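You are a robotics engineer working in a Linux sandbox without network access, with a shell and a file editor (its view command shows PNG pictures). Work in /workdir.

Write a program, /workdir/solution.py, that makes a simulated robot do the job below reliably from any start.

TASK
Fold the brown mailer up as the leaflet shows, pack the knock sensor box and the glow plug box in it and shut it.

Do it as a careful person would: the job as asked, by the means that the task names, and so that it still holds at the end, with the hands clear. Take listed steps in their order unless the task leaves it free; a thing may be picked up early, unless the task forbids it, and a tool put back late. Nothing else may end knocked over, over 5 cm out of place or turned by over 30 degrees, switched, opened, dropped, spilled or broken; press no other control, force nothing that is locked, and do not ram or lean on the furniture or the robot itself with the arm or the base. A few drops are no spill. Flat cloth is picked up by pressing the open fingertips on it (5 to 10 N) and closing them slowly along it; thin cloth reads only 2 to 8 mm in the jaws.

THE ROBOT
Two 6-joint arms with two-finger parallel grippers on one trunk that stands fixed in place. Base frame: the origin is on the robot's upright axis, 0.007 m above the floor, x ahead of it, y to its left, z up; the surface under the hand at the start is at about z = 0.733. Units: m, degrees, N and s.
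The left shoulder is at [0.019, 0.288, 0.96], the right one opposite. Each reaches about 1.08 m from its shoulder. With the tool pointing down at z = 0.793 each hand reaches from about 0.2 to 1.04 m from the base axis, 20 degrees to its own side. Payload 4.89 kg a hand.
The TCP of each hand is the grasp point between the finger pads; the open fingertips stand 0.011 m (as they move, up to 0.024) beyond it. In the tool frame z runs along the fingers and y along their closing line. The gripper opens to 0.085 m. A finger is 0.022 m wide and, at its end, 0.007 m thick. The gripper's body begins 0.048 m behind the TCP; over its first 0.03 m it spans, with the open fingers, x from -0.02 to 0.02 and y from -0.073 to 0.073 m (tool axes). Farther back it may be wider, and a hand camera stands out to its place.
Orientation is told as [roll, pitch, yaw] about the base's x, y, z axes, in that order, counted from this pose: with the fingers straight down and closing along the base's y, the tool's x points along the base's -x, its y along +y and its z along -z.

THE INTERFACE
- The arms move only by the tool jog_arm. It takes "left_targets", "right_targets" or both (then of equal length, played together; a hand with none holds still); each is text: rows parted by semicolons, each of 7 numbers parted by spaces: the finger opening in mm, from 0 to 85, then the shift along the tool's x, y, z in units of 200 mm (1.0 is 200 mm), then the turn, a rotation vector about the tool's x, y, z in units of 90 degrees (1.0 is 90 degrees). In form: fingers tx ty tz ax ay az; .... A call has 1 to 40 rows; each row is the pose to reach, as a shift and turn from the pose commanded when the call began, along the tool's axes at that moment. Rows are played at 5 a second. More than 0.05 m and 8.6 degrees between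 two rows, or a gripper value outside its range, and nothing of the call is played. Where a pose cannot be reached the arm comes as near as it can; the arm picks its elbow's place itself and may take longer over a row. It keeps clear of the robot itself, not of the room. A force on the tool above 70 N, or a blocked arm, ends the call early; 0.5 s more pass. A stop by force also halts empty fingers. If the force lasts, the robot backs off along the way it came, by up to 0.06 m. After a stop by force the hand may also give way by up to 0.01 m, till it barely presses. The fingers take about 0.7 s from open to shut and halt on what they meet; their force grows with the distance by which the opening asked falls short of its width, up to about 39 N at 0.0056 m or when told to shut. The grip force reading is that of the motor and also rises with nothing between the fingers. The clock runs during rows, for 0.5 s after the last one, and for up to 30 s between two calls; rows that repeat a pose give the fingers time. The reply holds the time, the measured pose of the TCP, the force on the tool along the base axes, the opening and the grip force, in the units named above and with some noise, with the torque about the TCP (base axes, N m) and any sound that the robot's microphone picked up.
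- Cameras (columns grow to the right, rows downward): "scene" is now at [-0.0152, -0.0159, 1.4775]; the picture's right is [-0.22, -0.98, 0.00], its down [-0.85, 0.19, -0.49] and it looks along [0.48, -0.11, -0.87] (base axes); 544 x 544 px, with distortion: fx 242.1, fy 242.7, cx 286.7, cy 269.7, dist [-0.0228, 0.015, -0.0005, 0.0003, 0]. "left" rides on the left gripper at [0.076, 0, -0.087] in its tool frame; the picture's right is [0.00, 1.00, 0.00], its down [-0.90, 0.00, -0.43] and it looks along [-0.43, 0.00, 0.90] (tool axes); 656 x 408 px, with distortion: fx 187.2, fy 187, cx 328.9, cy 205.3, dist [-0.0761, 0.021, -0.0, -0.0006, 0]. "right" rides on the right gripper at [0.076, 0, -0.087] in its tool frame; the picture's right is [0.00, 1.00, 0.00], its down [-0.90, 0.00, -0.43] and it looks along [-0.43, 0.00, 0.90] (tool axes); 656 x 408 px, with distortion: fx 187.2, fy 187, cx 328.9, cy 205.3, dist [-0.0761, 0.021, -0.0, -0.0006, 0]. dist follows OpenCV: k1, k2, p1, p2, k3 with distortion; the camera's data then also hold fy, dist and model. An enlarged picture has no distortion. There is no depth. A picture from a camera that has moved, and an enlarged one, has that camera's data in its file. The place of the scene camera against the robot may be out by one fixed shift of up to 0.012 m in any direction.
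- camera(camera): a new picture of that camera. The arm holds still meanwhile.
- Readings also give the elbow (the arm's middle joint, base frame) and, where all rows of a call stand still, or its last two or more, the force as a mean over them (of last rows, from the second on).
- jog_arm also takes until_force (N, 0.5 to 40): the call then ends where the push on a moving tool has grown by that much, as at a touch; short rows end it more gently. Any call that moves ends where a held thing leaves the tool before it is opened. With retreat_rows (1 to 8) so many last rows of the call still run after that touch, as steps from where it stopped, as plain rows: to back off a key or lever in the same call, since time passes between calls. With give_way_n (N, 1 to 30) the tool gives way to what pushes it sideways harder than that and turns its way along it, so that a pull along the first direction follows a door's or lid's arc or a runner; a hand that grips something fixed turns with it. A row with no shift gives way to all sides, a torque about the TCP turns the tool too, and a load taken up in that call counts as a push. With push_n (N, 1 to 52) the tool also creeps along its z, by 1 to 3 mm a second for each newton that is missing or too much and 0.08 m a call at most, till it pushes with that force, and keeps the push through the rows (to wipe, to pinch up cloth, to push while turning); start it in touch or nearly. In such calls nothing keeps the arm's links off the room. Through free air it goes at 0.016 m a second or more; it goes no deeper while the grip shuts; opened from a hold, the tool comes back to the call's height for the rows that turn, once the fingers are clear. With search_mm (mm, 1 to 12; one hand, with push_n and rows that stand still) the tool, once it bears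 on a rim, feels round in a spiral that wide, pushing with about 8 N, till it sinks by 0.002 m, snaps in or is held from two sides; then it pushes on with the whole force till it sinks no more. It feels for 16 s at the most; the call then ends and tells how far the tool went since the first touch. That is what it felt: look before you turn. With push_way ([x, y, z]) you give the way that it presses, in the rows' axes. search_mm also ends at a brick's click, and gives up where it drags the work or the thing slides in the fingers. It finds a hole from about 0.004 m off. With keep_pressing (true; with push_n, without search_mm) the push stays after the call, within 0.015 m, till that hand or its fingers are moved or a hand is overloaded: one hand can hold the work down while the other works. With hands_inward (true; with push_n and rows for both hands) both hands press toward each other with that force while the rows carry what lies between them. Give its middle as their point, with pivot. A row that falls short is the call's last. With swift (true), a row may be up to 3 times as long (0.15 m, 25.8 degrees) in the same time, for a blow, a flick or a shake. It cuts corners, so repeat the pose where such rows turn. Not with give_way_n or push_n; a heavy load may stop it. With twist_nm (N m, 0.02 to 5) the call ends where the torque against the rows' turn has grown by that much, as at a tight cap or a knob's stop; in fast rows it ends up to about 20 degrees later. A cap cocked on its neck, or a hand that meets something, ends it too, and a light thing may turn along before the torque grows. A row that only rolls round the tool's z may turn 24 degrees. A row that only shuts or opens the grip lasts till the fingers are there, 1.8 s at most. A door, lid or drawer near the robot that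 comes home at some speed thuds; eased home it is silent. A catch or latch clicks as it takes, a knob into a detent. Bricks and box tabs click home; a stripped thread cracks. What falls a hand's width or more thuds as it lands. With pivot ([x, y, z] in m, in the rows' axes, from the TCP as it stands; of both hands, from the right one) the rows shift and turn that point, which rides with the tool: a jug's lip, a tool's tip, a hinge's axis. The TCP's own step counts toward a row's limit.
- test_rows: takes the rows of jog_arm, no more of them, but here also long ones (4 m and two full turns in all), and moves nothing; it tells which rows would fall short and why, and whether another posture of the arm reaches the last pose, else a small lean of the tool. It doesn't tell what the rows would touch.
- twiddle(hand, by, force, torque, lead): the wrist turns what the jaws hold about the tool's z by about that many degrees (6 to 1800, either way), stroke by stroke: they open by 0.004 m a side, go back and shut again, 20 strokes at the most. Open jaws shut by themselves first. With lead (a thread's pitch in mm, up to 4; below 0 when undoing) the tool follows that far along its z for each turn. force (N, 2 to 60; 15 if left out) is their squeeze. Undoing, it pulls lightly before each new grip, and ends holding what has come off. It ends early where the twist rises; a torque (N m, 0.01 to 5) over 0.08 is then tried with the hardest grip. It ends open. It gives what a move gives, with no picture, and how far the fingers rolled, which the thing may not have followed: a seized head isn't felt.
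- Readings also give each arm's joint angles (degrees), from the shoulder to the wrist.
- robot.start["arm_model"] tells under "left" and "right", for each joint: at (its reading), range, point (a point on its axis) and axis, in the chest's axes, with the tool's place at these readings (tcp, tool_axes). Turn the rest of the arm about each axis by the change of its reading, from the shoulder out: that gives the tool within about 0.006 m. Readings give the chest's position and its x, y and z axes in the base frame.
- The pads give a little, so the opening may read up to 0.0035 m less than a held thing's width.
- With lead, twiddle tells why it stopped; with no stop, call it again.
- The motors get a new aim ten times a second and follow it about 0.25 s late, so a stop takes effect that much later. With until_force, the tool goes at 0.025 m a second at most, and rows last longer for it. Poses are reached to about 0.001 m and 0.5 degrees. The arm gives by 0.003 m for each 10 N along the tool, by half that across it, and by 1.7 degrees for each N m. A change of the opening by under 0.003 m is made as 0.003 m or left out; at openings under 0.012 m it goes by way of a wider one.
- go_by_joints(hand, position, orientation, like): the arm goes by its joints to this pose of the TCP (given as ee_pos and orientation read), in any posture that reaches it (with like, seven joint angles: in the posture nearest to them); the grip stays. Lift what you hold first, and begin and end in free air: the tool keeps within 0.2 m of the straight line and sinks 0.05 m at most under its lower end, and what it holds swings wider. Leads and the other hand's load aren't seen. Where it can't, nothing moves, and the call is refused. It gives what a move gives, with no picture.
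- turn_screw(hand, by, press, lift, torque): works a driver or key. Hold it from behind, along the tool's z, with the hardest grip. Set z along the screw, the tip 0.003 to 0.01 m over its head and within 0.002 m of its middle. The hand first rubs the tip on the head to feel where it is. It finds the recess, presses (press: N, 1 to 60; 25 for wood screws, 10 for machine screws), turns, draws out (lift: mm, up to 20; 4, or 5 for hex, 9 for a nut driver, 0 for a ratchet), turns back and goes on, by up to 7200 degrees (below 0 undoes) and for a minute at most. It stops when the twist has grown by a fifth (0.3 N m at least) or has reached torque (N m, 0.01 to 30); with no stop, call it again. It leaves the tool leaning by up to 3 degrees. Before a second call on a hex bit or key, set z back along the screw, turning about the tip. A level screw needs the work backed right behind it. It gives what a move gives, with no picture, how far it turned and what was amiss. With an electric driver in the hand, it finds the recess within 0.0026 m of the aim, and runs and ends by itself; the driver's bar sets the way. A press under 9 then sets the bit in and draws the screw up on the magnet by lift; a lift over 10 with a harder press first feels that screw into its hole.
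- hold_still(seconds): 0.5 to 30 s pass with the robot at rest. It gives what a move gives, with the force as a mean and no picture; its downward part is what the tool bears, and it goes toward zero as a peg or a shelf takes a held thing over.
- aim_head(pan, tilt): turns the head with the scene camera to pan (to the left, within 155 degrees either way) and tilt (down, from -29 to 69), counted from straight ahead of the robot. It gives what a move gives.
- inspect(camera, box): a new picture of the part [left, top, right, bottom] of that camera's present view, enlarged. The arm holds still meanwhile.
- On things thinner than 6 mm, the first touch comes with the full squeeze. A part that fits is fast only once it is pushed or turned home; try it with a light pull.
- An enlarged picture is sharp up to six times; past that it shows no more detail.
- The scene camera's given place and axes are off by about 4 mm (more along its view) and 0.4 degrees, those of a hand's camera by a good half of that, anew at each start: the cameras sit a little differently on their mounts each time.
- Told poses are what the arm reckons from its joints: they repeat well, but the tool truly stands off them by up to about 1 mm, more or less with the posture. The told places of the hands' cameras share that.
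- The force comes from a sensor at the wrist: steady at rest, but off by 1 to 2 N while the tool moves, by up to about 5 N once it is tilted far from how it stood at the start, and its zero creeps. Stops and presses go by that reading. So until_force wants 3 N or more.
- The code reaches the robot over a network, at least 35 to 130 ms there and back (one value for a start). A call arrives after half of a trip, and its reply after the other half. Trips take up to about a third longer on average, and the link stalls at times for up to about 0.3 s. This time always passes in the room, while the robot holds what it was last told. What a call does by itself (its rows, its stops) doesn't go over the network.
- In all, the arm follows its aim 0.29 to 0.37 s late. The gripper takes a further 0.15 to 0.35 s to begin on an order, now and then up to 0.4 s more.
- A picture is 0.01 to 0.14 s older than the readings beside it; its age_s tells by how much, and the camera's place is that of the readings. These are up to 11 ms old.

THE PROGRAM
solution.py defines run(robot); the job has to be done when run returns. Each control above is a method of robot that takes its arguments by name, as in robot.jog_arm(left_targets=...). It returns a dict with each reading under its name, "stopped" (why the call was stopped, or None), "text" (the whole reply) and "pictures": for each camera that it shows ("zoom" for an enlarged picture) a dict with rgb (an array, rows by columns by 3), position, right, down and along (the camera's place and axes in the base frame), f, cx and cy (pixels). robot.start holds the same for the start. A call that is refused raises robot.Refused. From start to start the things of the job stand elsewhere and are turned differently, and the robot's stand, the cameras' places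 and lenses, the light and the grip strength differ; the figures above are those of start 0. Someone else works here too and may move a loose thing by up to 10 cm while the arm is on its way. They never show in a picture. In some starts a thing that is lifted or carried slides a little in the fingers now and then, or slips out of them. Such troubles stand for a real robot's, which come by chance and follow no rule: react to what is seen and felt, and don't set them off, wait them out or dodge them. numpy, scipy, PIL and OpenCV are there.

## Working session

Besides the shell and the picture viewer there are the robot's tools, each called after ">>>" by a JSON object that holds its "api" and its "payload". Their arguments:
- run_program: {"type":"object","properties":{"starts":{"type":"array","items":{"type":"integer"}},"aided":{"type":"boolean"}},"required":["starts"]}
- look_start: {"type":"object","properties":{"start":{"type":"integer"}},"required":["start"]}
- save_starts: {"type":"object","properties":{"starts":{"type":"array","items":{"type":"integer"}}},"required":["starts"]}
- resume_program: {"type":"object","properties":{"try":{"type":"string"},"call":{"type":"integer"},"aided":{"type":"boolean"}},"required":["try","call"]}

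Start 0 reads:
time_s: 0.0
left_ee_pos: [0.5453, 0.1302, 1.0556]
left_orientation: [0.0, 0.0, 0.0]
left_wrist_force: [0.0, 0.0, 0.0]
left_ft_torque: [0.0, 0.0, 0.0]
left_finger_gap: 0.0852
left_gripper_force: 0.0
left_joint angles: [17.2, 8.9, 0.0, 93.2, 102.1, 90.0, 17.2]
left_elbow: [0.121, 0.394, 1.3799]
right_ee_pos: [0.5578, -0.3796, 1.0612]
right_orientation: [0.0, 0.0, 0.0]
right_wrist_force: [0.0, 0.0, 0.0]
right_ft_torque: [0.0, 0.0, 0.0]
right_finger_gap: 0.0852
right_gripper_force: 0.1
right_joint angles: [-10.9, -0.3, 0.0, 102.4, 102.1, 90.0, -11.0]
right_elbow: [0.0591, -0.4131, 1.3851]
chest position: [0.0, 0.0, 0.96]
chest axes: [[1.0, 0.0001, 0.0], [-0.0001, 1.0, 0.0], [0.0, 0.0, 1.0]]
head pan, tilt: [-12.7, 60.5]
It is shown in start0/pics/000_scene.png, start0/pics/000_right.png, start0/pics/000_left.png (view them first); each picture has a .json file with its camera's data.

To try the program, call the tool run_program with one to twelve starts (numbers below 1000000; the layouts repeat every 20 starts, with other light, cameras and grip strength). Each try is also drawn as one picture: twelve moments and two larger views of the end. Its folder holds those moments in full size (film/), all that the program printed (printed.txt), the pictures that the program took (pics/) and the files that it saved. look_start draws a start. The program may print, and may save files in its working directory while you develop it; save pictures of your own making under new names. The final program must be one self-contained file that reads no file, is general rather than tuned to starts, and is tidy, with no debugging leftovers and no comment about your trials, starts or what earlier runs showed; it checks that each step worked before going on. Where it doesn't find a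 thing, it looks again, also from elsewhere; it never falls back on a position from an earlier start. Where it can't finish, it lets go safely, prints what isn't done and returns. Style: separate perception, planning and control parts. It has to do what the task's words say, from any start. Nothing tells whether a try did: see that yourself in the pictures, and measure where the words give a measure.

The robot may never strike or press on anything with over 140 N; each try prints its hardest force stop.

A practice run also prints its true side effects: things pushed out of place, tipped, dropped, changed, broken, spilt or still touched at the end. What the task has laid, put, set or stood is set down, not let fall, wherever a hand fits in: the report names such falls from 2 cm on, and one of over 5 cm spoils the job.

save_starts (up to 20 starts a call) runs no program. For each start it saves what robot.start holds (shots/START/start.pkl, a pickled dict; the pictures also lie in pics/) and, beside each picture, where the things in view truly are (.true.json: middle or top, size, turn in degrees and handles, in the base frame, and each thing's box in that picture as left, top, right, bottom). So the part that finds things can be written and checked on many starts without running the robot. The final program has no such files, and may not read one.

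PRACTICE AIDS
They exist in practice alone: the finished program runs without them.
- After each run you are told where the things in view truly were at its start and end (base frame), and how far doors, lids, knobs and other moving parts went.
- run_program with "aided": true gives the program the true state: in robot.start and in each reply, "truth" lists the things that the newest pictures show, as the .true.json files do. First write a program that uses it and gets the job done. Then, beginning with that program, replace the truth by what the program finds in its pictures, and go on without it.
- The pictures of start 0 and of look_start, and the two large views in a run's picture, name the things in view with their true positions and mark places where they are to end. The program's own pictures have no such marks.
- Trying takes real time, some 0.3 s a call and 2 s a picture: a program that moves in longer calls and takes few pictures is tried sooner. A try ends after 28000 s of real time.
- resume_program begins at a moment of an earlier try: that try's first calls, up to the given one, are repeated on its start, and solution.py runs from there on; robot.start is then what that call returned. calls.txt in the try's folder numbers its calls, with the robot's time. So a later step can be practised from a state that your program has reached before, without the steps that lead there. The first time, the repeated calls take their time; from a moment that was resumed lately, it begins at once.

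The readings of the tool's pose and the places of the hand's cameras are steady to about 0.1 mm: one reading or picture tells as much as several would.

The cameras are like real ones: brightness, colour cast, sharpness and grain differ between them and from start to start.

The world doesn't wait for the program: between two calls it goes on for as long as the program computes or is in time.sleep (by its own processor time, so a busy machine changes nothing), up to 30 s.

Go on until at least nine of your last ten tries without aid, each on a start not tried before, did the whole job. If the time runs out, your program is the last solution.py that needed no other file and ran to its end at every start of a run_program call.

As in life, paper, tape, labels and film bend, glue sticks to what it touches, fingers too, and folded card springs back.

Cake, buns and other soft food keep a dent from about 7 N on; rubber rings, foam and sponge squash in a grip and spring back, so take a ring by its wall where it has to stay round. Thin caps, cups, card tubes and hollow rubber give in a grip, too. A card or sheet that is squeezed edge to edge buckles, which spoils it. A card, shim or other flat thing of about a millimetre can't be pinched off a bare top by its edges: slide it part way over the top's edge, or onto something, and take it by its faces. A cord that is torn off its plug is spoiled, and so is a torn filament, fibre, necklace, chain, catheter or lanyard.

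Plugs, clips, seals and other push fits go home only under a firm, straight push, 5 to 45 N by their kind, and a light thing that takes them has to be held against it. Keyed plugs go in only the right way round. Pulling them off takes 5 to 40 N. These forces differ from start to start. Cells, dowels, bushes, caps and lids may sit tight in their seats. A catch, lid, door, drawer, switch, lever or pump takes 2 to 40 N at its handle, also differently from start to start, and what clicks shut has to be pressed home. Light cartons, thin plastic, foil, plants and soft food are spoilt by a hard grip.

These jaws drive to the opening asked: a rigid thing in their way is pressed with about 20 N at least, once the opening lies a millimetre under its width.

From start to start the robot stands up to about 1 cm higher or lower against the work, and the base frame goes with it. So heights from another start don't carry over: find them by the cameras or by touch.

```bash
cd /workdir; ls -laR . | head -50; cat start0/pics/*.json; nproc; free -g
```

```text
.:
total 16
drwxr-xr-x  4 agent agent 4096 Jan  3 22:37 .
drwxr-xr-x 22 root  root  4096 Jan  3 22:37 ..
drwxr-xr-x  2 agent agent 4096 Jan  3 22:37 pics
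drwxr-xr-x  3 agent agent 4096 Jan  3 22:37 start0

./pics:
total 8
drwxr-xr-x 2 agent agent 4096 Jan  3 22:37 .
drwxr-xr-x 4 agent agent 4096 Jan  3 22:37 ..

./start0:
total 12
drwxr-xr-x 3 agent agent 4096 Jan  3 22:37 .
drwxr-xr-x 4 agent agent 4096 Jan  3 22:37 ..
drwxr-xr-x 2 agent agent 4096 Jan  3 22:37 pics

./start0/pics:
total 1248
drwxr-xr-x 2 agent agent   4096 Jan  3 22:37 .
drwxr-xr-x 3 agent agent   4096 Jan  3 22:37 ..
-rw-r--r-- 1 agent agent    271 Jan  1  1970 000_left.json
-rw-r--r-- 1 agent agent 368221 Jan  1  1970 000_left.png
-rw-r--r-- 1 agent agent    273 Jan  1  1970 000_right.json
-rw-r--r-- 1 agent agent 381448 Jan  1  1970 000_right.png
-rw-r--r-- 1 agent agent    279 Jan  1  1970 000_scene.json
-rw-r--r-- 1 agent agent 501394 Jan  1  1970 000_scene.png
{"position": [0.4699, 0.1307, 1.1425], "right": [0.0004, 1.0, 0.0009], "down": [0.9026, -0.0007, 0.4305], "along": [0.4305, 0.0006, -0.9026], "f": 187.2, "cx": 328.9, "cy": 205.3, "fy": 187.0, "dist": [-0.0761, 0.021, -0.0, -0.0006, 0], "model": "radial", "age_s": 0.041}{"position": [0.4833, -0.3804, 1.1476], "right": [-0.0001, 1.0, 0.0008], "down": [0.9023, -0.0002, 0.4312], "along": [0.4312, 0.0009, -0.9023], "f": 187.2, "cx": 328.9, "cy": 205.3, "fy": 187.0, "dist": [-0.0761, 0.021, -0.0, -0.0006, 0], "model": "radial", "age_s": 0.044}{"position": [-0.0152, -0.0159, 1.4775], "right": [-0.2199, -0.9755, 0.0], "down": [-0.8488, 0.1914, -0.4928], "along": [0.4807, -0.1084, -0.8701], "f": 242.1, "cx": 286.7, "cy": 269.7, "fy": 242.7, "dist": [-0.0228, 0.015, -0.0005, 0.0003, 0], "model": "radial", "age_s": 0.024}2
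               total        used        free      shared  buff/cache   available
Mem:               3           0           3           0           0           3
Swap:              0           0           0
```

View /workdir/start0/pics/000_scene.png

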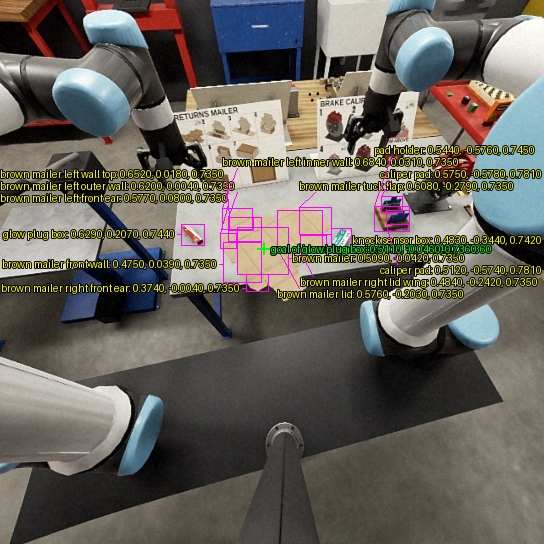

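View /workdir/start0/pics/000_right.png

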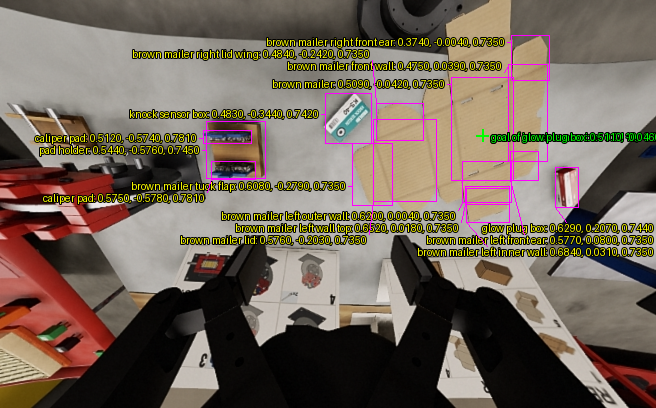

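View /workdir/start0/pics/000_left.png

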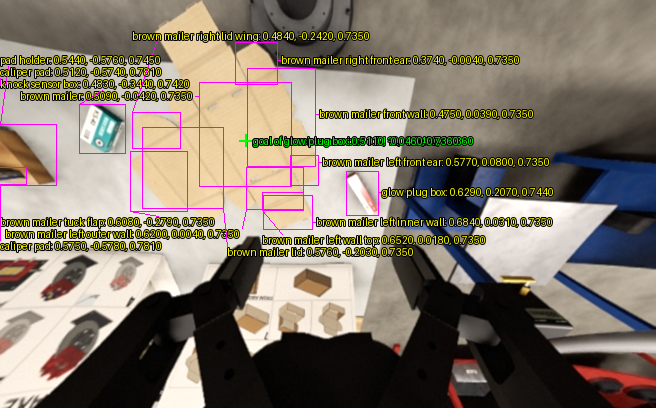

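>>> {"api": "save_starts", "payload": {"starts": [0,1,2,3,4,5,6,7,8,9,10,11,12,13,14,15,16,17,18,19]}}

```text
shots/0: start.pkl, pics/000_scene.true.json, pics/000_right.true.json, pics/000_left.true.json
shots/1: start.pkl, pics/000_scene.true.json, pics/000_right.true.json, pics/000_left.true.json
shots/2: start.pkl, pics/000_scene.true.json, pics/000_right.true.json, pics/000_left.true.json
shots/3: start.pkl, pics/000_scene.true.json, pics/000_right.true.json, pics/000_left.true.json
shots/4: start.pkl, pics/000_scene.true.json, pics/000_right.true.json, pics/000_left.true.json
shots/5: start.pkl, pics/000_scene.true.json, pics/000_right.true.json, pics/000_left.true.json
shots/6: start.pkl, pics/000_scene.true.json, pics/000_right.true.json, pics/000_left.true.json
shots/7: start.pkl, pics/000_scene.true.json, pics/000_right.true.json, pics/000_left.true.json
shots/8: start.pkl, pics/000_scene.true.json, pics/000_right.true.json, pics/000_left.true.json
shots/9: start.pkl, pics/000_scene.true.json, pics/000_right.true.json, pics/000_left.true.json
shots/10: start.pkl, pics/000_scene.true.json, pics/000_right.true.json, pics/000_left.true.json
shots/11: start.pkl, pics/000_scene.true.json, pics/000_right.true.json, pics/000_left.true.json
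shots/12: start.pkl, pics/000_scene.true.json, pics/000_right.true.json, pics/000_left.true.json
shots/13: start.pkl, pics/000_scene.true.json, pics/000_right.true.json, pics/000_left.true.json
shots/14: start.pkl, pics/000_scene.true.json, pics/000_right.true.json, pics/000_left.true.json
shots/15: start.pkl, pics/000_scene.true.json, pics/000_right.true.json, pics/000_left.true.json
shots/16: start.pkl, pics/000_scene.true.json, pics/000_right.true.json, pics/000_left.true.json
shots/17: start.pkl, pics/000_scene.true.json, pics/000_right.true.json, pics/000_left.true.json
shots/18: start.pkl, pics/000_scene.true.json, pics/000_right.true.json, pics/000_left.true.json
shots/19: start.pkl, pics/000_scene.true.json, pics/000_right.true.json, pics/000_left.true.json
```

```bash
cd /workdir; ls -R shots/0; cat shots/0/pics/000_scene.true.json; echo; python3 -c "
import pickle,pprint
d=pickle.load(open('shots/0/start.pkl','rb'))
for k,v in d.items():
    if k=='pictures':
        for c,p in v.items():
            print(c,{a:(b.shape if a=='rgb' else b) for a,b in p.items()})
    else: print(k,':',v)
"; python3 -V; pip list 2>/dev/null
```

```text
shots/0:
pics
start.pkl

shots/0/pics:
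000_left.json
000_left.png
000_left.true.json
000_right.json
000_right.png
000_right.true.json
000_scene.json
000_scene.png
000_scene.true.json
{"time_s": 0.0, "things": [{"name": "brown mailer", "centre": [0.509, -0.042, 0.735], "size": [0.176, 0.113, 0.003], "yaw": -157.0, "tilt": 0, "foot_top_z": [0.733, 0.736], "box": [237, 227, 288, 274]}, {"name": "knock sensor box", "centre": [0.483, -0.344, 0.742], "size": [0.085, 0.045, 0.018], "yaw": -44.0, "tilt": 0, "foot_top_z": [0.733, 0.751], "box": [331, 228, 351, 251]}, {"name": "brown mailer inside", "top": [0.511, -0.046, 0.736], "size": [0.132, 0.086], "yaw": -157.0}, {"name": "glow plug box", "centre": [0.629, 0.207, 0.744], "size": [0.105, 0.024, 0.021], "yaw": 34.0, "tilt": 0, "foot_top_z": [0.733, 0.754], "box": [181, 224, 204, 245]}, {"name": "brown mailer left front ear", "centre": [0.577, 0.08, 0.735], "handles": [[0.597, 0.084, 0.735]], "moves": "turns", "axis": [0.38, -0.92, 0.0], "pivot": [0.553, 0.073, 0.735], "now": -0.0, "shut_open": [90.0, 0.0], "box": [220, 233, 236, 248]}, {"name": "brown mailer front wall", "centre": [0.475, 0.039, 0.735], "moves": "turns", "axis": [0.92, 0.38, 0.0], "pivot": [0.487, 0.01, 0.735], "now": 0.0, "shut_open": [90.0, 0.0], "box": [223, 242, 261, 282]}, {"name": "brown mailer tuck flap", "centre": [0.608, -0.279, 0.735], "handles": [[0.616, -0.298, 0.735]], "moves": "turns", "axis": [-0.92, -0.38, 0.0], "pivot": [0.597, -0.253, 0.735], "now": -0.0, "shut_open": [90.0, 0.0], "box": [299, 207, 331, 234]}, {"name": "brown mailer left outer wall", "centre": [0.62, 0.004, 0.735], "moves": "turns", "axis": [0.38, -0.92, 0.0], "pivot": [0.591, -0.008, 0.735], "now": -0.0, "shut_open": [90.0, 0.0], "box": [228, 217, 261, 241]}, {"name": "caliper pad", "centre": [0.575, -0.578, 0.781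], "size": [0.07, 0.015, 0.079], "yaw": 87.0, "tilt": 0, "foot_top_z": [0.741, 0.82], "box": [381, 196, 402, 212]}, {"name": "caliper pad", "centre": [0.512, -0.574, 0.781], "size": [0.07, 0.015, 0.079], "yaw": -93.0, "tilt": 0, "foot_top_z": [0.741, 0.82], "box": [386, 210, 409, 224]}, {"name": "brown mailer left wall top", "centre": [0.652, 0.018, 0.735], "moves": "turns", "axis": [0.38, -0.92, 0.0], "pivot": [0.649, 0.016, 0.735], "now": 0.0, "shut_open": [90.0, 0.0], "box": [229, 217, 253, 230]}, {"name": "brown mailer right lid wing", "centre": [0.484, -0.242, 0.735], "handles": [[0.467, -0.261, 0.735]], "moves": "turns", "axis": [-0.38, 0.92, 0.0], "pivot": [0.504, -0.231, 0.735], "now": 0.0, "shut_open": [90.0, 0.0], "box": [300, 235, 326, 252]}, {"name": "brown mailer left inner wall", "centre": [0.684, 0.031, 0.735], "handles": [[0.705, 0.04, 0.735]], "moves": "turns", "axis": [0.38, -0.92, 0.0], "pivot": [0.655, 0.019, 0.735], "now": 0.0, "shut_open": [90.0, 0.0], "box": [222, 208, 252, 229]}, {"name": "brown mailer lid", "centre": [0.576, -0.203, 0.735], "moves": "turns", "axis": [-0.92, -0.38, 0.0], "pivot": [0.555, -0.152, 0.735], "now": -0.0, "shut_open": [90.0, 0.0], "box": [277, 210, 322, 248]}, {"name": "pad holder", "centre": [0.544, -0.576, 0.745], "size": [0.1, 0.11, 0.024], "yaw": -93.0, "tilt": 0, "foot_top_z": [0.733, 0.757], "box": [374, 206, 409, 231]}, {"name": "brown mailer right front ear", "centre": [0.374, -0.004, 0.735], "handles": [[0.358, -0.015, 0.735]], "moves": "turns", "axis": [-0.38, 0.92, 0.0], "pivot": [0.397, 0.007, 0.735], "now": -0.0, "shut_open": [90.0, 0.0], "box": [246, 274, 268, 291]}]}
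stopped : None
text : time_s: 0.0
left_ee_pos: [0.5453, 0.1302, 1.0556]
left_orientation: [0.0, 0.0, 0.0]
left_wrist_force: [0.0, 0.0, 0.0]
left_ft_torque: [0.0, 0.0, 0.0]
left_finger_gap: 0.0852
left_gripper_force: 0.0
left_joint angles: [17.2, 8.9, 0.0, 93.2, 102.1, 90.0, 17.2]
left_elbow: [0.121, 0.394, 1.3799]
right_ee_pos: [0.5578, -0.3796, 1.0612]
right_orientation: [0.0, 0.0, 0.0]
right_wrist_force: [0.0, 0.0, 0.0]
right_ft_torque: [0.0, 0.0, 0.0]
right_finger_gap: 0.0852
right_gripper_force: 0.1
right_joint angles: [-10.9, -0.3, 0.0, 102.4, 102.1, 90.0, -11.0]
right_elbow: [0.0591, -0.4131, 1.3851]
chest position: [0.0, 0.0, 0.96]
chest axes: [[1.0, 0.0001, 0.0], [-0.0001, 1.0, 0.0], [0.0, 0.0, 1.0]]
head pan, tilt: [-12.7, 60.5]
time_s : 0.0
left_ee_pos : [0.5453, 0.1302, 1.0556]
left_orientation : [0.0, 0.0, 0.0]
left_wrist_force : [0.0, 0.0, 0.0]
left_ft_torque : [0.0, 0.0, 0.0]
left_finger_gap : 0.0852
left_gripper_force : 0.0
left_joint angles : [17.2, 8.9, 0.0, 93.2, 102.1, 90.0, 17.2]
left_elbow : [0.121, 0.394, 1.3799]
right_ee_pos : [0.5578, -0.3796, 1.0612]
right_orientation : [0.0, 0.0, 0.0]
right_wrist_force : [0.0, 0.0, 0.0]
right_ft_torque : [0.0, 0.0, 0.0]
right_finger_gap : 0.0852
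right_gripper_force : 0.1
right_joint angles : [-10.9, -0.3, 0.0, 102.4, 102.1, 90.0, -11.0]
right_elbow : [0.0591, -0.4131, 1.3851]
chest position : [0.0, 0.0, 0.96]
chest axes : [[1.0, 0.0001, 0.0], [-0.0001, 1.0, 0.0], [0.0, 0.0, 1.0]]
head pan, tilt : [-12.7, 60.5]
scene {'position': array([-0.0152, -0.0159,  1.4775]), 'right': array([-0.2199, -0.9755,  0.    ]), 'down': array([-0.8488,  0.1914, -0.4928]), 'along': array([ 0.4807, -0.1084, -0.8701]), 'f': 242.1, 'cx': 286.7, 'cy': 269.7, 'fy': 242.7, 'dist': array([-0.0228,  0.015 , -0.0005,  0.0003,  0.    ]), 'model': 'radial', 'age_s': 0.024, 'rgb': (544, 544, 3)}
right {'position': array([ 0.4833, -0.3804,  1.1476]), 'right': array([-1.e-04,  1.e+00,  8.e-04]), 'down': array([ 9.023e-01, -2.000e-04,  4.312e-01]), 'along': array([ 4.312e-01,  9.000e-04, -9.023e-01]), 'f': 187.2, 'cx': 328.9, 'cy': 205.3, 'fy': 187.0, 'dist': array([-0.0761,  0.021 , -0.    , -0.0006,  0.    ]), 'model': 'radial', 'age_s': 0.044, 'rgb': (408, 656, 3)}
left {'position': array([0.4699, 0.1307, 1.1425]), 'right': array([4.e-04, 1.e+00, 9.e-04]), 'down': array([ 9.026e-01, -7.000e-04,  4.305e-01]), 'along': array([ 4.305e-01,  6.000e-04, -9.026e-01]), 'f': 187.2, 'cx': 328.9, 'cy': 205.3, 'fy': 187.0, 'dist': array([-0.0761,  0.021 , -0.    , -0.0006,  0.    ]), 'model': 'radial', 'age_s': 0.041, 'rgb': (408, 656, 3)}
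arm_model : {'left': {'at': [17.15, 8.93, 0.0, 93.18, 102.08, 90.0, 17.15], 'range': [[-170.0, 170.0], [-95.0, 112.0], [0.0, 0.0], [2.0, 164.0], [-66.0, 273.0], [-170.0, 170.0], [-175.0, 175.0]], 'point': [[0.06, 0.42, 0.0], [0.0193, 0.2881, 0.0], [0.0193, 0.2881, 0.0], [0.121, 0.3939, 0.4198], [0.4872, 0.2808, 0.3376], [0.4498, 0.1595, 0.3376], [0.5453, 0.13, 0.2376]], 'axis': [[0.0, 0.0, -1.0], [0.2949, 0.9555, 0.0], [0.0, 0.0, 0.0], [0.2949, 0.9555, 0.0], [-0.2949, -0.9555, 0.0], [0.9555, -0.2949, -0.0004], [0.0004, -0.0002, 1.0]], 'slides': [False, False, False, False, False, False, False], 'tcp': [0.5452, 0.13, 0.0955], 'tool_axes': [[-1.0, 0.0, 0.0004], [0.0, 1.0, 0.0002], [-0.0004, 0.0002, -1.0]]}, 'right': {'at': [-10.94, -0.32, 0.0, 102.36, 102.06, 89.99, -10.97], 'range': [[-170.0, 170.0], [-95.0, 112.0], [0.0, 0.0], [2.0, 164.0], [-66.0, 273.0], [-170.0, 170.0], [-175.0, 175.0]], 'point': [[0.06, -0.42, 0.0], [0.0862, -0.2845, 0.0], [0.0862, -0.2845, 0.0], [0.059, -0.4127, 0.425], [0.4354, -0.4854, 0.3432], [0.4595, -0.3608, 0.3432], [0.5577, -0.3797, 0.2433]], 'axis': [[0.0, 0.0, 1.0], [0.1898, 0.9818, 0.0], [0.0, 0.0, 0.0], [0.1898, 0.9818, 0.0], [-0.1898, -0.9818, 0.0], [-0.9818, 0.1898, -0.0004], [0.0004, 0.0001, -1.0]], 'slides': [False, False, False, False, False, False, False], 'tcp': [0.5578, -0.3797, 0.1012], 'tool_axes': [[-1.0, -0.0005, -0.0004], [-0.0005, 1.0, 0.0001], [0.0004, 0.0001, -1.0]]}}
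Python 3.13.15
```

```bash
cd /workdir; python3 -c "
import json,glob,pickle
for s in range(20):
    T={}
    for c in ['scene','left','right']:
        for t in json.load(open(f'shots/{s}/pics/000_{c}.true.json'))['things']:
            T[t['name']]=t
    d=pickle.load(open(f'shots/{s}/start.pkl','rb'))
    print(s, d['left_ee_pos'], d['right_ee_pos'], d['head pan, tilt'], d['chest position'])
    for n,t in T.items():
        if 'size' in t: print('   ',n,t.get('centre',t.get('top')),t['size'],t['yaw'],t.get('foot_top_z'))
    print('     ',[n.replace('brown mailer ','') for n,t in T.items() if 'size' not in t])
"; python3 -c "
import cv2,scipy,numpy;print(cv2.__version__,scipy.__version__,numpy.__version__)
import importlib
for m in ['matplotlib','mujoco','sklearn','torch','numba','skimage']:
    try: importlib.import_module(m);print(m,'ok')
    except Exception as e: print(m,e)
"; which gcc g++ cc
```

```text
0 [0.5453, 0.1302, 1.0556] [0.5578, -0.3796, 1.0612] [-12.7, 60.5] [0.0, 0.0, 0.96]
    brown mailer [0.509, -0.042, 0.735] [0.176, 0.113, 0.003] -157.0 [0.733, 0.736]
    knock sensor box [0.483, -0.344, 0.742] [0.085, 0.045, 0.018] -44.0 [0.733, 0.751]
    brown mailer inside [0.511, -0.046, 0.736] [0.132, 0.086] -157.0 None
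    glow plug box [0.629, 0.207, 0.744] [0.105, 0.024, 0.021] 34.0 [0.733, 0.754]
    caliper pad [0.512, -0.574, 0.781] [0.07, 0.015, 0.079] -93.0 [0.741, 0.82]
    pad holder [0.544, -0.576, 0.745] [0.1, 0.11, 0.024] -93.0 [0.733, 0.757]
      ['left front ear', 'front wall', 'tuck flap', 'left outer wall', 'left wall top', 'right lid wing', 'left inner wall', 'lid', 'right front ear']
1 [0.5752, 0.2844, 1.0667] [0.6927, -0.2619, 1.0089] [-2.8, 58.0] [-0.0, 0.0002, 0.9599]
    brown mailer [0.396, 0.028, 0.736] [0.176, 0.113, 0.003] -88.0 [0.735, 0.738]
    knock sensor box [0.561, -0.322, 0.744] [0.085, 0.045, 0.018] -127.0 [0.735, 0.753]
    brown mailer inside [0.4, 0.028, 0.738] [0.132, 0.086] -88.0 None
    glow plug box [0.612, 0.285, 0.745] [0.105, 0.024, 0.021] -60.0 [0.735, 0.756]
    leaflet [0.832, 0.009, 0.868] [0.42, 0.193, 0.265] -90.0 [0.735, 1.0]
    caliper pad [0.445, -0.481, 0.782] [0.07, 0.015, 0.079] 83.0 [0.743, 0.822]
      ['right lid wing', 'left lid wing', 'left back ear', 'lift table pump lever', 'left inner wall', 'right back ear', 'left wall top', 'left outer wall', 'tuck flap']
2 [0.542, 0.1422, 1.0197] [0.6985, -0.3926, 1.0356] [-5.6, 56.5] [-0.0002, -0.0001, 0.9599]
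    brown mailer [0.435, -0.027, 0.739] [0.176, 0.113, 0.003] -122.0 [0.738, 0.741]
    knock sensor box [0.472, -0.336, 0.747] [0.085, 0.045, 0.018] -69.0 [0.738, 0.756]
    brown mailer inside [0.438, -0.029, 0.741] [0.132, 0.086] -122.0 None
    glow plug box [0.497, 0.257, 0.748] [0.105, 0.024, 0.021] 68.0 [0.738, 0.759]
    leaflet [0.806, 0.0, 0.87] [0.42, 0.193, 0.265] -90.0 [0.738, 1.003]
    caliper pad [0.474, -0.481, 0.785] [0.07, 0.015, 0.079] 91.0 [0.746, 0.825]
      ['left inner wall', 'left wall top', 'left outer wall', 'left back ear', 'left front ear', 'left lid wing', 'back wall', 'front wall', 'tuck flap']
3 [0.5145, 0.3466, 1.0265] [0.6452, -0.2138, 1.0112] [0.5, 54.5] [0.0, -0.0001, 0.9599]
    brown mailer [0.533, 0.097, 0.734] [0.176, 0.113, 0.003] -52.0 [0.732, 0.735]
    knock sensor box [0.542, -0.254, 0.741] [0.085, 0.045, 0.018] -136.0 [0.732, 0.75]
    brown mailer inside [0.536, 0.1, 0.735] [0.132, 0.086] -52.0 None
    glow plug box [0.482, 0.349, 0.743] [0.105, 0.024, 0.021] 38.0 [0.732, 0.753]
    caliper pad [0.585, -0.376, 0.78] [0.07, 0.015, 0.079] -87.0 [0.74, 0.819]
    pad holder [0.617, -0.375, 0.744] [0.1, 0.11, 0.024] -87.0 [0.732, 0.756]
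      ['left back ear', 'left lid wing', 'right inner wall', 'left inner wall', 'left wall top', 'left outer wall', 'right wall top', 'right front ear', 'right outer wall']
4 [0.6554, 0.1345, 0.9757] [0.6301, -0.3466, 1.0215] [-5.2, 46.7] [0.0001, -0.0001, 0.9601]
    brown mailer [0.486, -0.109, 0.74] [0.176, 0.113, 0.003] -76.0 [0.739, 0.742]
    knock sensor box [0.513, -0.382, 0.748] [0.085, 0.045, 0.018] 170.0 [0.739, 0.757]
    brown mailer inside [0.49, -0.108, 0.742] [0.132, 0.086] -76.0 None
    glow plug box [0.542, 0.242, 0.749] [0.105, 0.024, 0.021] -169.0 [0.739, 0.76]
    leaflet [0.881, -0.014, 0.872] [0.42, 0.193, 0.265] -89.0 [0.739, 1.004]
      ['left lid wing', 'left back ear', 'right inner wall', 'tuck flap', 'lid', 'right wall top', 'right back ear', 'left inner wall', 'right outer wall', 'left wall top', 'left outer wall']
5 [0.6907, 0.3144, 0.9789] [0.6454, -0.2399, 1.0291] [-1.8, 57.6] [0.0002, -0.0, 0.96]
    brown mailer [0.481, -0.026, 0.741] [0.176, 0.113, 0.003] -155.0 [0.74, 0.743]
    knock sensor box [0.373, -0.275, 0.749] [0.085, 0.045, 0.018] 6.0 [0.74, 0.758]
    brown mailer inside [0.482, -0.03, 0.743] [0.132, 0.086] -155.0 None
    glow plug box [0.483, 0.246, 0.75] [0.105, 0.024, 0.021] 129.0 [0.74, 0.761]
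    leaflet [0.847, -0.007, 0.872] [0.42, 0.193, 0.265] -89.0 [0.74, 1.005]
      ['tuck flap', 'left lid wing', 'lid', 'left back ear', 'right lid wing', 'back wall', 'lift table pump lever', 'left front ear', 'left inner wall', 'left wall top']
6 [0.5547, 0.0777, 1.0231] [0.5685, -0.3179, 1.0307] [-2.4, 38.8] [0.0001, -0.0001, 0.9602]
    brown mailer [0.53, -0.099, 0.74] [0.176, 0.113, 0.003] -87.0 [0.738, 0.741]
    knock sensor box [0.659, -0.297, 0.747] [0.085, 0.045, 0.018] 54.0 [0.738, 0.756]
    brown mailer inside [0.534, -0.099, 0.741] [0.132, 0.086] -87.0 None
    glow plug box [0.696, 0.119, 0.749] [0.105, 0.024, 0.021] 123.0 [0.738, 0.759]
      ['left inner wall', 'left wall top', 'left outer wall', 'right inner wall', 'left back ear', 'right wall top', 'right outer wall', 'left front ear', 'right back ear', 'left lid wing', 'right front ear', 'back wall']
7 [0.5457, 0.2731, 1.042] [0.5448, -0.1328, 1.0807] [6.3, 47.3] [-0.0001, -0.0001, 0.9601]
    brown mailer [0.728, 0.071, 0.749] [0.176, 0.113, 0.003] -37.0 [0.748, 0.751]
    knock sensor box [0.793, -0.299, 0.757] [0.085, 0.045, 0.018] -10.0 [0.748, 0.766]
    brown mailer inside [0.731, 0.074, 0.751] [0.132, 0.086] -37.0 None
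    glow plug box [0.61, 0.31, 0.758] [0.105, 0.024, 0.021] -40.0 [0.748, 0.769]
      ['left inner wall', 'left wall top', 'left outer wall', 'left back ear', 'left lid wing', 'left front ear', 'front wall', 'back wall', 'right front ear', 'lid', 'tuck flap']
8 [0.609, 0.1936, 1.0067] [0.7129, -0.3026, 1.0155] [-7.1, 57.4] [0.0002, -0.0, 0.9599]
    brown mailer [0.509, -0.02, 0.738] [0.176, 0.113, 0.003] -66.0 [0.737, 0.74]
    knock sensor box [0.393, -0.31, 0.746] [0.085, 0.045, 0.018] 142.0 [0.737, 0.755]
    brown mailer inside [0.513, -0.019, 0.74] [0.132, 0.086] -66.0 None
    glow plug box [0.465, 0.264, 0.747] [0.105, 0.024, 0.021] -14.0 [0.737, 0.758]
    leaflet [0.869, -0.088, 0.87] [0.42, 0.193, 0.265] -98.0 [0.737, 1.002]
      ['left lid wing', 'left back ear', 'lid', 'tuck flap', 'left wall top', 'back wall', 'left inner wall', 'left outer wall', 'right inner wall', 'right wall top']
9 [0.6788, 0.2721, 1.062] [0.6127, -0.1864, 1.0609] [5.5, 57.1] [-0.0, -0.0001, 0.96]
    brown mailer [0.519, 0.032, 0.732] [0.176, 0.113, 0.003] -81.0 [0.73, 0.733]
    knock sensor box [0.517, -0.268, 0.739] [0.085, 0.045, 0.018] 13.0 [0.73, 0.748]
    brown mailer inside [0.523, 0.033, 0.733] [0.132, 0.086] -81.0 None
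    glow plug box [0.469, 0.327, 0.741] [0.105, 0.024, 0.021] 121.0 [0.73, 0.751]
    leaflet [0.922, 0.088, 0.863] [0.42, 0.193, 0.265] -89.0 [0.73, 0.996]
      ['right inner wall', 'right wall top', 'left lid wing', 'right back ear', 'right outer wall', 'left back ear', 'right lid wing', 'right front ear', 'left inner wall', 'left wall top', 'lid']
10 [0.5596, 0.0268, 1.0629] [0.4815, -0.4407, 1.0027] [-10.5, 55.6] [0.0001, 0.0003, 0.96]
    brown mailer [0.454, -0.127, 0.745] [0.176, 0.113, 0.003] -89.0 [0.744, 0.747]
    knock sensor box [0.449, -0.407, 0.753] [0.085, 0.045, 0.018] -10.0 [0.744, 0.762]
    brown mailer inside [0.458, -0.127, 0.747] [0.132, 0.086] -89.0 None
    glow plug box [0.662, 0.098, 0.754] [0.105, 0.024, 0.021] -11.0 [0.744, 0.765]
    caliper pad [0.511, -0.628, 0.791] [0.07, 0.015, 0.079] 84.0 [0.752, 0.831]
    pad holder [0.479, -0.624, 0.756] [0.1, 0.11, 0.024] -96.0 [0.744, 0.768]
      ['right inner wall', 'right wall top', 'left back ear', 'right outer wall', 'left lid wing', 'right back ear', 'left wall top', 'left outer wall', 'left inner wall']
11 [0.547, 0.124, 0.9712] [0.575, -0.3773, 0.9693] [-14.9, 58.3] [-0.0001, 0.0001, 0.96]
    brown mailer [0.409, -0.062, 0.737] [0.176, 0.113, 0.003] -123.0 [0.736, 0.739]
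    knock sensor box [0.382, -0.402, 0.745] [0.085, 0.045, 0.018] -179.0 [0.736, 0.754]
    brown mailer inside [0.412, -0.064, 0.739] [0.132, 0.086] -123.0 None
    glow plug box [0.637, 0.104, 0.746] [0.105, 0.024, 0.021] 45.0 [0.736, 0.757]
    leaflet [0.749, -0.564, 0.868] [0.42, 0.193, 0.265] -96.0 [0.736, 1.001]
    caliper pad [0.421, -0.56, 0.783] [0.07, 0.015, 0.079] 84.0 [0.744, 0.823]
      ['left inner wall', 'left wall top', 'left outer wall', 'left back ear', 'right lid wing', 'left front ear', 'tuck flap', 'left lid wing', 'lid', 'right back ear']
12 [0.5899, 0.1658, 1.0769] [0.648, -0.4149, 1.0133] [-4.1, 54.7] [-0.0, 0.0001, 0.96]
    brown mailer [0.511, -0.116, 0.739] [0.176, 0.113, 0.003] -7.0 [0.737, 0.74]
    knock sensor box [0.575, -0.298, 0.746] [0.085, 0.045, 0.018] 163.0 [0.737, 0.755]
    brown mailer inside [0.511, -0.112, 0.74] [0.132, 0.086] -7.0 None
    glow plug box [0.533, 0.229, 0.748] [0.105, 0.024, 0.021] -14.0 [0.737, 0.758]
    caliper pad [0.517, -0.55, 0.785] [0.07, 0.015, 0.079] -85.0 [0.745, 0.824]
    pad holder [0.549, -0.548, 0.749] [0.1, 0.11, 0.024] -85.0 [0.737, 0.761]
    leaflet [0.867, 0.081, 0.87] [0.42, 0.193, 0.265] -83.0 [0.737, 1.003]
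      ['right front ear', 'tuck flap', 'lid', 'right lid wing', 'front wall', 'left lid wing', 'right wall top']
13 [0.5558, 0.0729, 1.0467] [0.5473, -0.3223, 1.0235] [-6.7, 61.9] [-0.0001, 0.0, 0.96]
    brown mailer [0.474, -0.114, 0.739] [0.176, 0.113, 0.003] -83.0 [0.738, 0.741]
    knock sensor box [0.65, -0.353, 0.747] [0.085, 0.045, 0.018] 179.0 [0.738, 0.756]
    brown mailer inside [0.478, -0.113, 0.741] [0.132, 0.086] -83.0 None
    glow plug box [0.671, 0.133, 0.748] [0.105, 0.024, 0.021] 126.0 [0.738, 0.759]
      ['right inner wall', 'right wall top', 'right outer wall', 'right back ear', 'left back ear', 'left lid wing', 'left inner wall', 'left wall top', 'left outer wall', 'right front ear', 'right lid wing', 'back wall']
14 [0.6506, 0.2893, 1.0325] [0.5599, -0.2013, 1.0654] [-12.9, 65.0] [0.0001, 0.0, 0.96]
    brown mailer [0.451, 0.044, 0.75] [0.176, 0.113, 0.003] 172.0 [0.749, 0.752]
    knock sensor box [0.325, -0.334, 0.758] [0.085, 0.045, 0.018] 132.0 [0.749, 0.767]
    brown mailer inside [0.45, 0.04, 0.752] [0.132, 0.086] 172.0 None
    glow plug box [0.386, 0.259, 0.759] [0.105, 0.024, 0.021] -58.0 [0.749, 0.77]
    leaflet [0.822, -0.041, 0.881] [0.42, 0.193, 0.265] -95.0 [0.749, 1.014]
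      ['left lid wing', 'lift table pump lever', 'left front ear', 'left back ear', 'tuck flap', 'lid', 'back wall', 'front wall', 'left wall top', 'left outer wall', 'left inner wall']
15 [0.6295, 0.3804, 0.9857] [0.5438, -0.1355, 1.0562] [8.9, 59.9] [0.0, -0.0, 0.9599]
    brown mailer [0.433, 0.093, 0.745] [0.176, 0.113, 0.003] -95.0 [0.743, 0.746]
    knock sensor box [0.4, -0.235, 0.752] [0.085, 0.045, 0.018] -47.0 [0.743, 0.761]
    brown mailer inside [0.437, 0.093, 0.746] [0.132, 0.086] -95.0 None
    glow plug box [0.413, 0.357, 0.754] [0.105, 0.024, 0.021] 33.0 [0.743, 0.764]
    leaflet [0.816, 0.093, 0.876] [0.42, 0.193, 0.265] -89.0 [0.743, 1.009]
      ['left lid wing', 'left inner wall', 'left back ear', 'left wall top', 'right back ear', 'right lid wing', 'right inner wall', 'right wall top', 'left outer wall', 'right outer wall', 'lift table pump lever']
16 [0.6921, 0.3648, 1.0402] [0.7097, -0.2987, 0.9808] [-3.2, 40.4] [0.0002, 0.0001, 0.96]
    brown mailer [0.551, 0.053, 0.739] [0.176, 0.113, 0.003] -124.0 [0.738, 0.741]
    knock sensor box [0.495, -0.313, 0.747] [0.085, 0.045, 0.018] 77.0 [0.738, 0.756]
    brown mailer inside [0.555, 0.05, 0.741] [0.132, 0.086] -124.0 None
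    glow plug box [0.778, 0.305, 0.748] [0.105, 0.024, 0.021] -28.0 [0.738, 0.759]
    caliper pad [0.532, -0.456, 0.785] [0.07, 0.015, 0.079] -94.0 [0.746, 0.825]
    leaflet [0.924, -0.451, 0.87] [0.42, 0.193, 0.265] -94.0 [0.738, 1.003]
    pad holder [0.564, -0.458, 0.75] [0.1, 0.11, 0.024] -94.0 [0.738, 0.762]
      ['right lid wing', 'lift table pump lever', 'tuck flap', 'left inner wall', 'lid', 'right back ear', 'left wall top', 'left outer wall']
17 [0.5511, 0.1029, 1.0671] [0.6469, -0.4248, 0.9729] [-9.7, 57.4] [0.0, -0.0001, 0.96]
    brown mailer [0.439, -0.043, 0.742] [0.176, 0.113, 0.003] -72.0 [0.741, 0.744]
    knock sensor box [0.44, -0.424, 0.75] [0.085, 0.045, 0.018] 162.0 [0.741, 0.759]
    brown mailer inside [0.443, -0.042, 0.744] [0.132, 0.086] -72.0 None
    glow plug box [0.492, 0.248, 0.751] [0.105, 0.024, 0.021] -175.0 [0.741, 0.762]
    leaflet [0.804, -0.569, 0.873] [0.42, 0.193, 0.265] -97.0 [0.741, 1.006]
    caliper pad [0.413, -0.552, 0.788] [0.07, 0.015, 0.079] -97.0 [0.749, 0.828]
    pad holder [0.445, -0.555, 0.753] [0.1, 0.11, 0.024] -97.0 [0.741, 0.765]
      ['left lid wing', 'left back ear', 'lid', 'right inner wall', 'back wall', 'tuck flap', 'left outer wall', 'left wall top']
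18 [0.6367, 0.2302, 1.0693] [0.7129, -0.3504, 0.9716] [-1.4, 54.8] [-0.0001, 0.0, 0.96]
    brown mailer [0.431, 0.011, 0.733] [0.176, 0.113, 0.003] -76.0 [0.731, 0.734]
    knock sensor box [0.681, -0.292, 0.74] [0.085, 0.045, 0.018] -141.0 [0.731, 0.749]
    brown mailer inside [0.435, 0.012, 0.734] [0.132, 0.086] -76.0 None
    glow plug box [0.626, 0.28, 0.742] [0.105, 0.024, 0.021] -102.0 [0.731, 0.752]
    leaflet [0.816, 0.147, 0.864] [0.42, 0.193, 0.265] -81.0 [0.731, 0.997]
    caliper pad [0.498, -0.488, 0.779] [0.07, 0.015, 0.079] -84.0 [0.739, 0.818]
    pad holder [0.53, -0.484, 0.743] [0.1, 0.11, 0.024] -84.0 [0.731, 0.755]
      ['left lid wing', 'tuck flap', 'left back ear', 'right inner wall', 'lid', 'right lid wing', 'right wall top']
19 [0.6558, 0.2933, 1.0592] [0.6208, -0.27, 1.0359] [-3.1, 56.7] [0.0001, -0.0001, 0.96]
    brown mailer [0.486, -0.04, 0.749] [0.176, 0.113, 0.003] -61.0 [0.748, 0.751]
    knock sensor box [0.708, -0.259, 0.757] [0.085, 0.045, 0.018] -178.0 [0.748, 0.766]
    brown mailer inside [0.489, -0.038, 0.751] [0.132, 0.086] -61.0 None
    glow plug box [0.597, 0.23, 0.758] [0.105, 0.024, 0.021] 164.0 [0.748, 0.769]
    caliper pad [0.583, -0.559, 0.795] [0.07, 0.015, 0.079] 94.0 [0.756, 0.835]
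      ['right inner wall', 'right wall top', 'lift table pump lever', 'right outer wall', 'right back ear', 'right front ear', 'left lid wing', 'right lid wing', 'tuck flap', 'left back ear', 'lid']
4.12.0 1.16.1 2.3.5
matplotlib No module named 'matplotlib'
mujoco ok
sklearn No module named 'sklearn'
torch No module named 'torch'
numba No module named 'numba'
skimage No module named 'skimage'which: no gcc in (/usr/local/sbin:/usr/local/bin:/usr/sbin:/usr/bin:/sbin:/bin)
which: no g++ in (/usr/local/sbin:/usr/local/bin:/usr/sbin:/usr/bin:/sbin:/bin)
which: no cc in (/usr/local/sbin:/usr/local/bin:/usr/sbin:/usr/bin:/sbin:/bin)
```

```bash
cd /workdir; mkdir -p v; python3 -c "
from PIL import Image
W=Image.new('RGB',(4*480,5*330))
for s in range(20):
    im=Image.open(f'shots/{s}/pics/000_scene.png').crop((120,80,440,300)).resize((480,330),Image.LANCZOS)
    W.paste(im,((s%4)*480,(s//4)*330))
W.save('v/all.png')
Image.open('shots/0/pics/000_right.png').resize((1640,1020),Image.LANCZOS).save('v/a.png')
"
```

```text
(no output)
```

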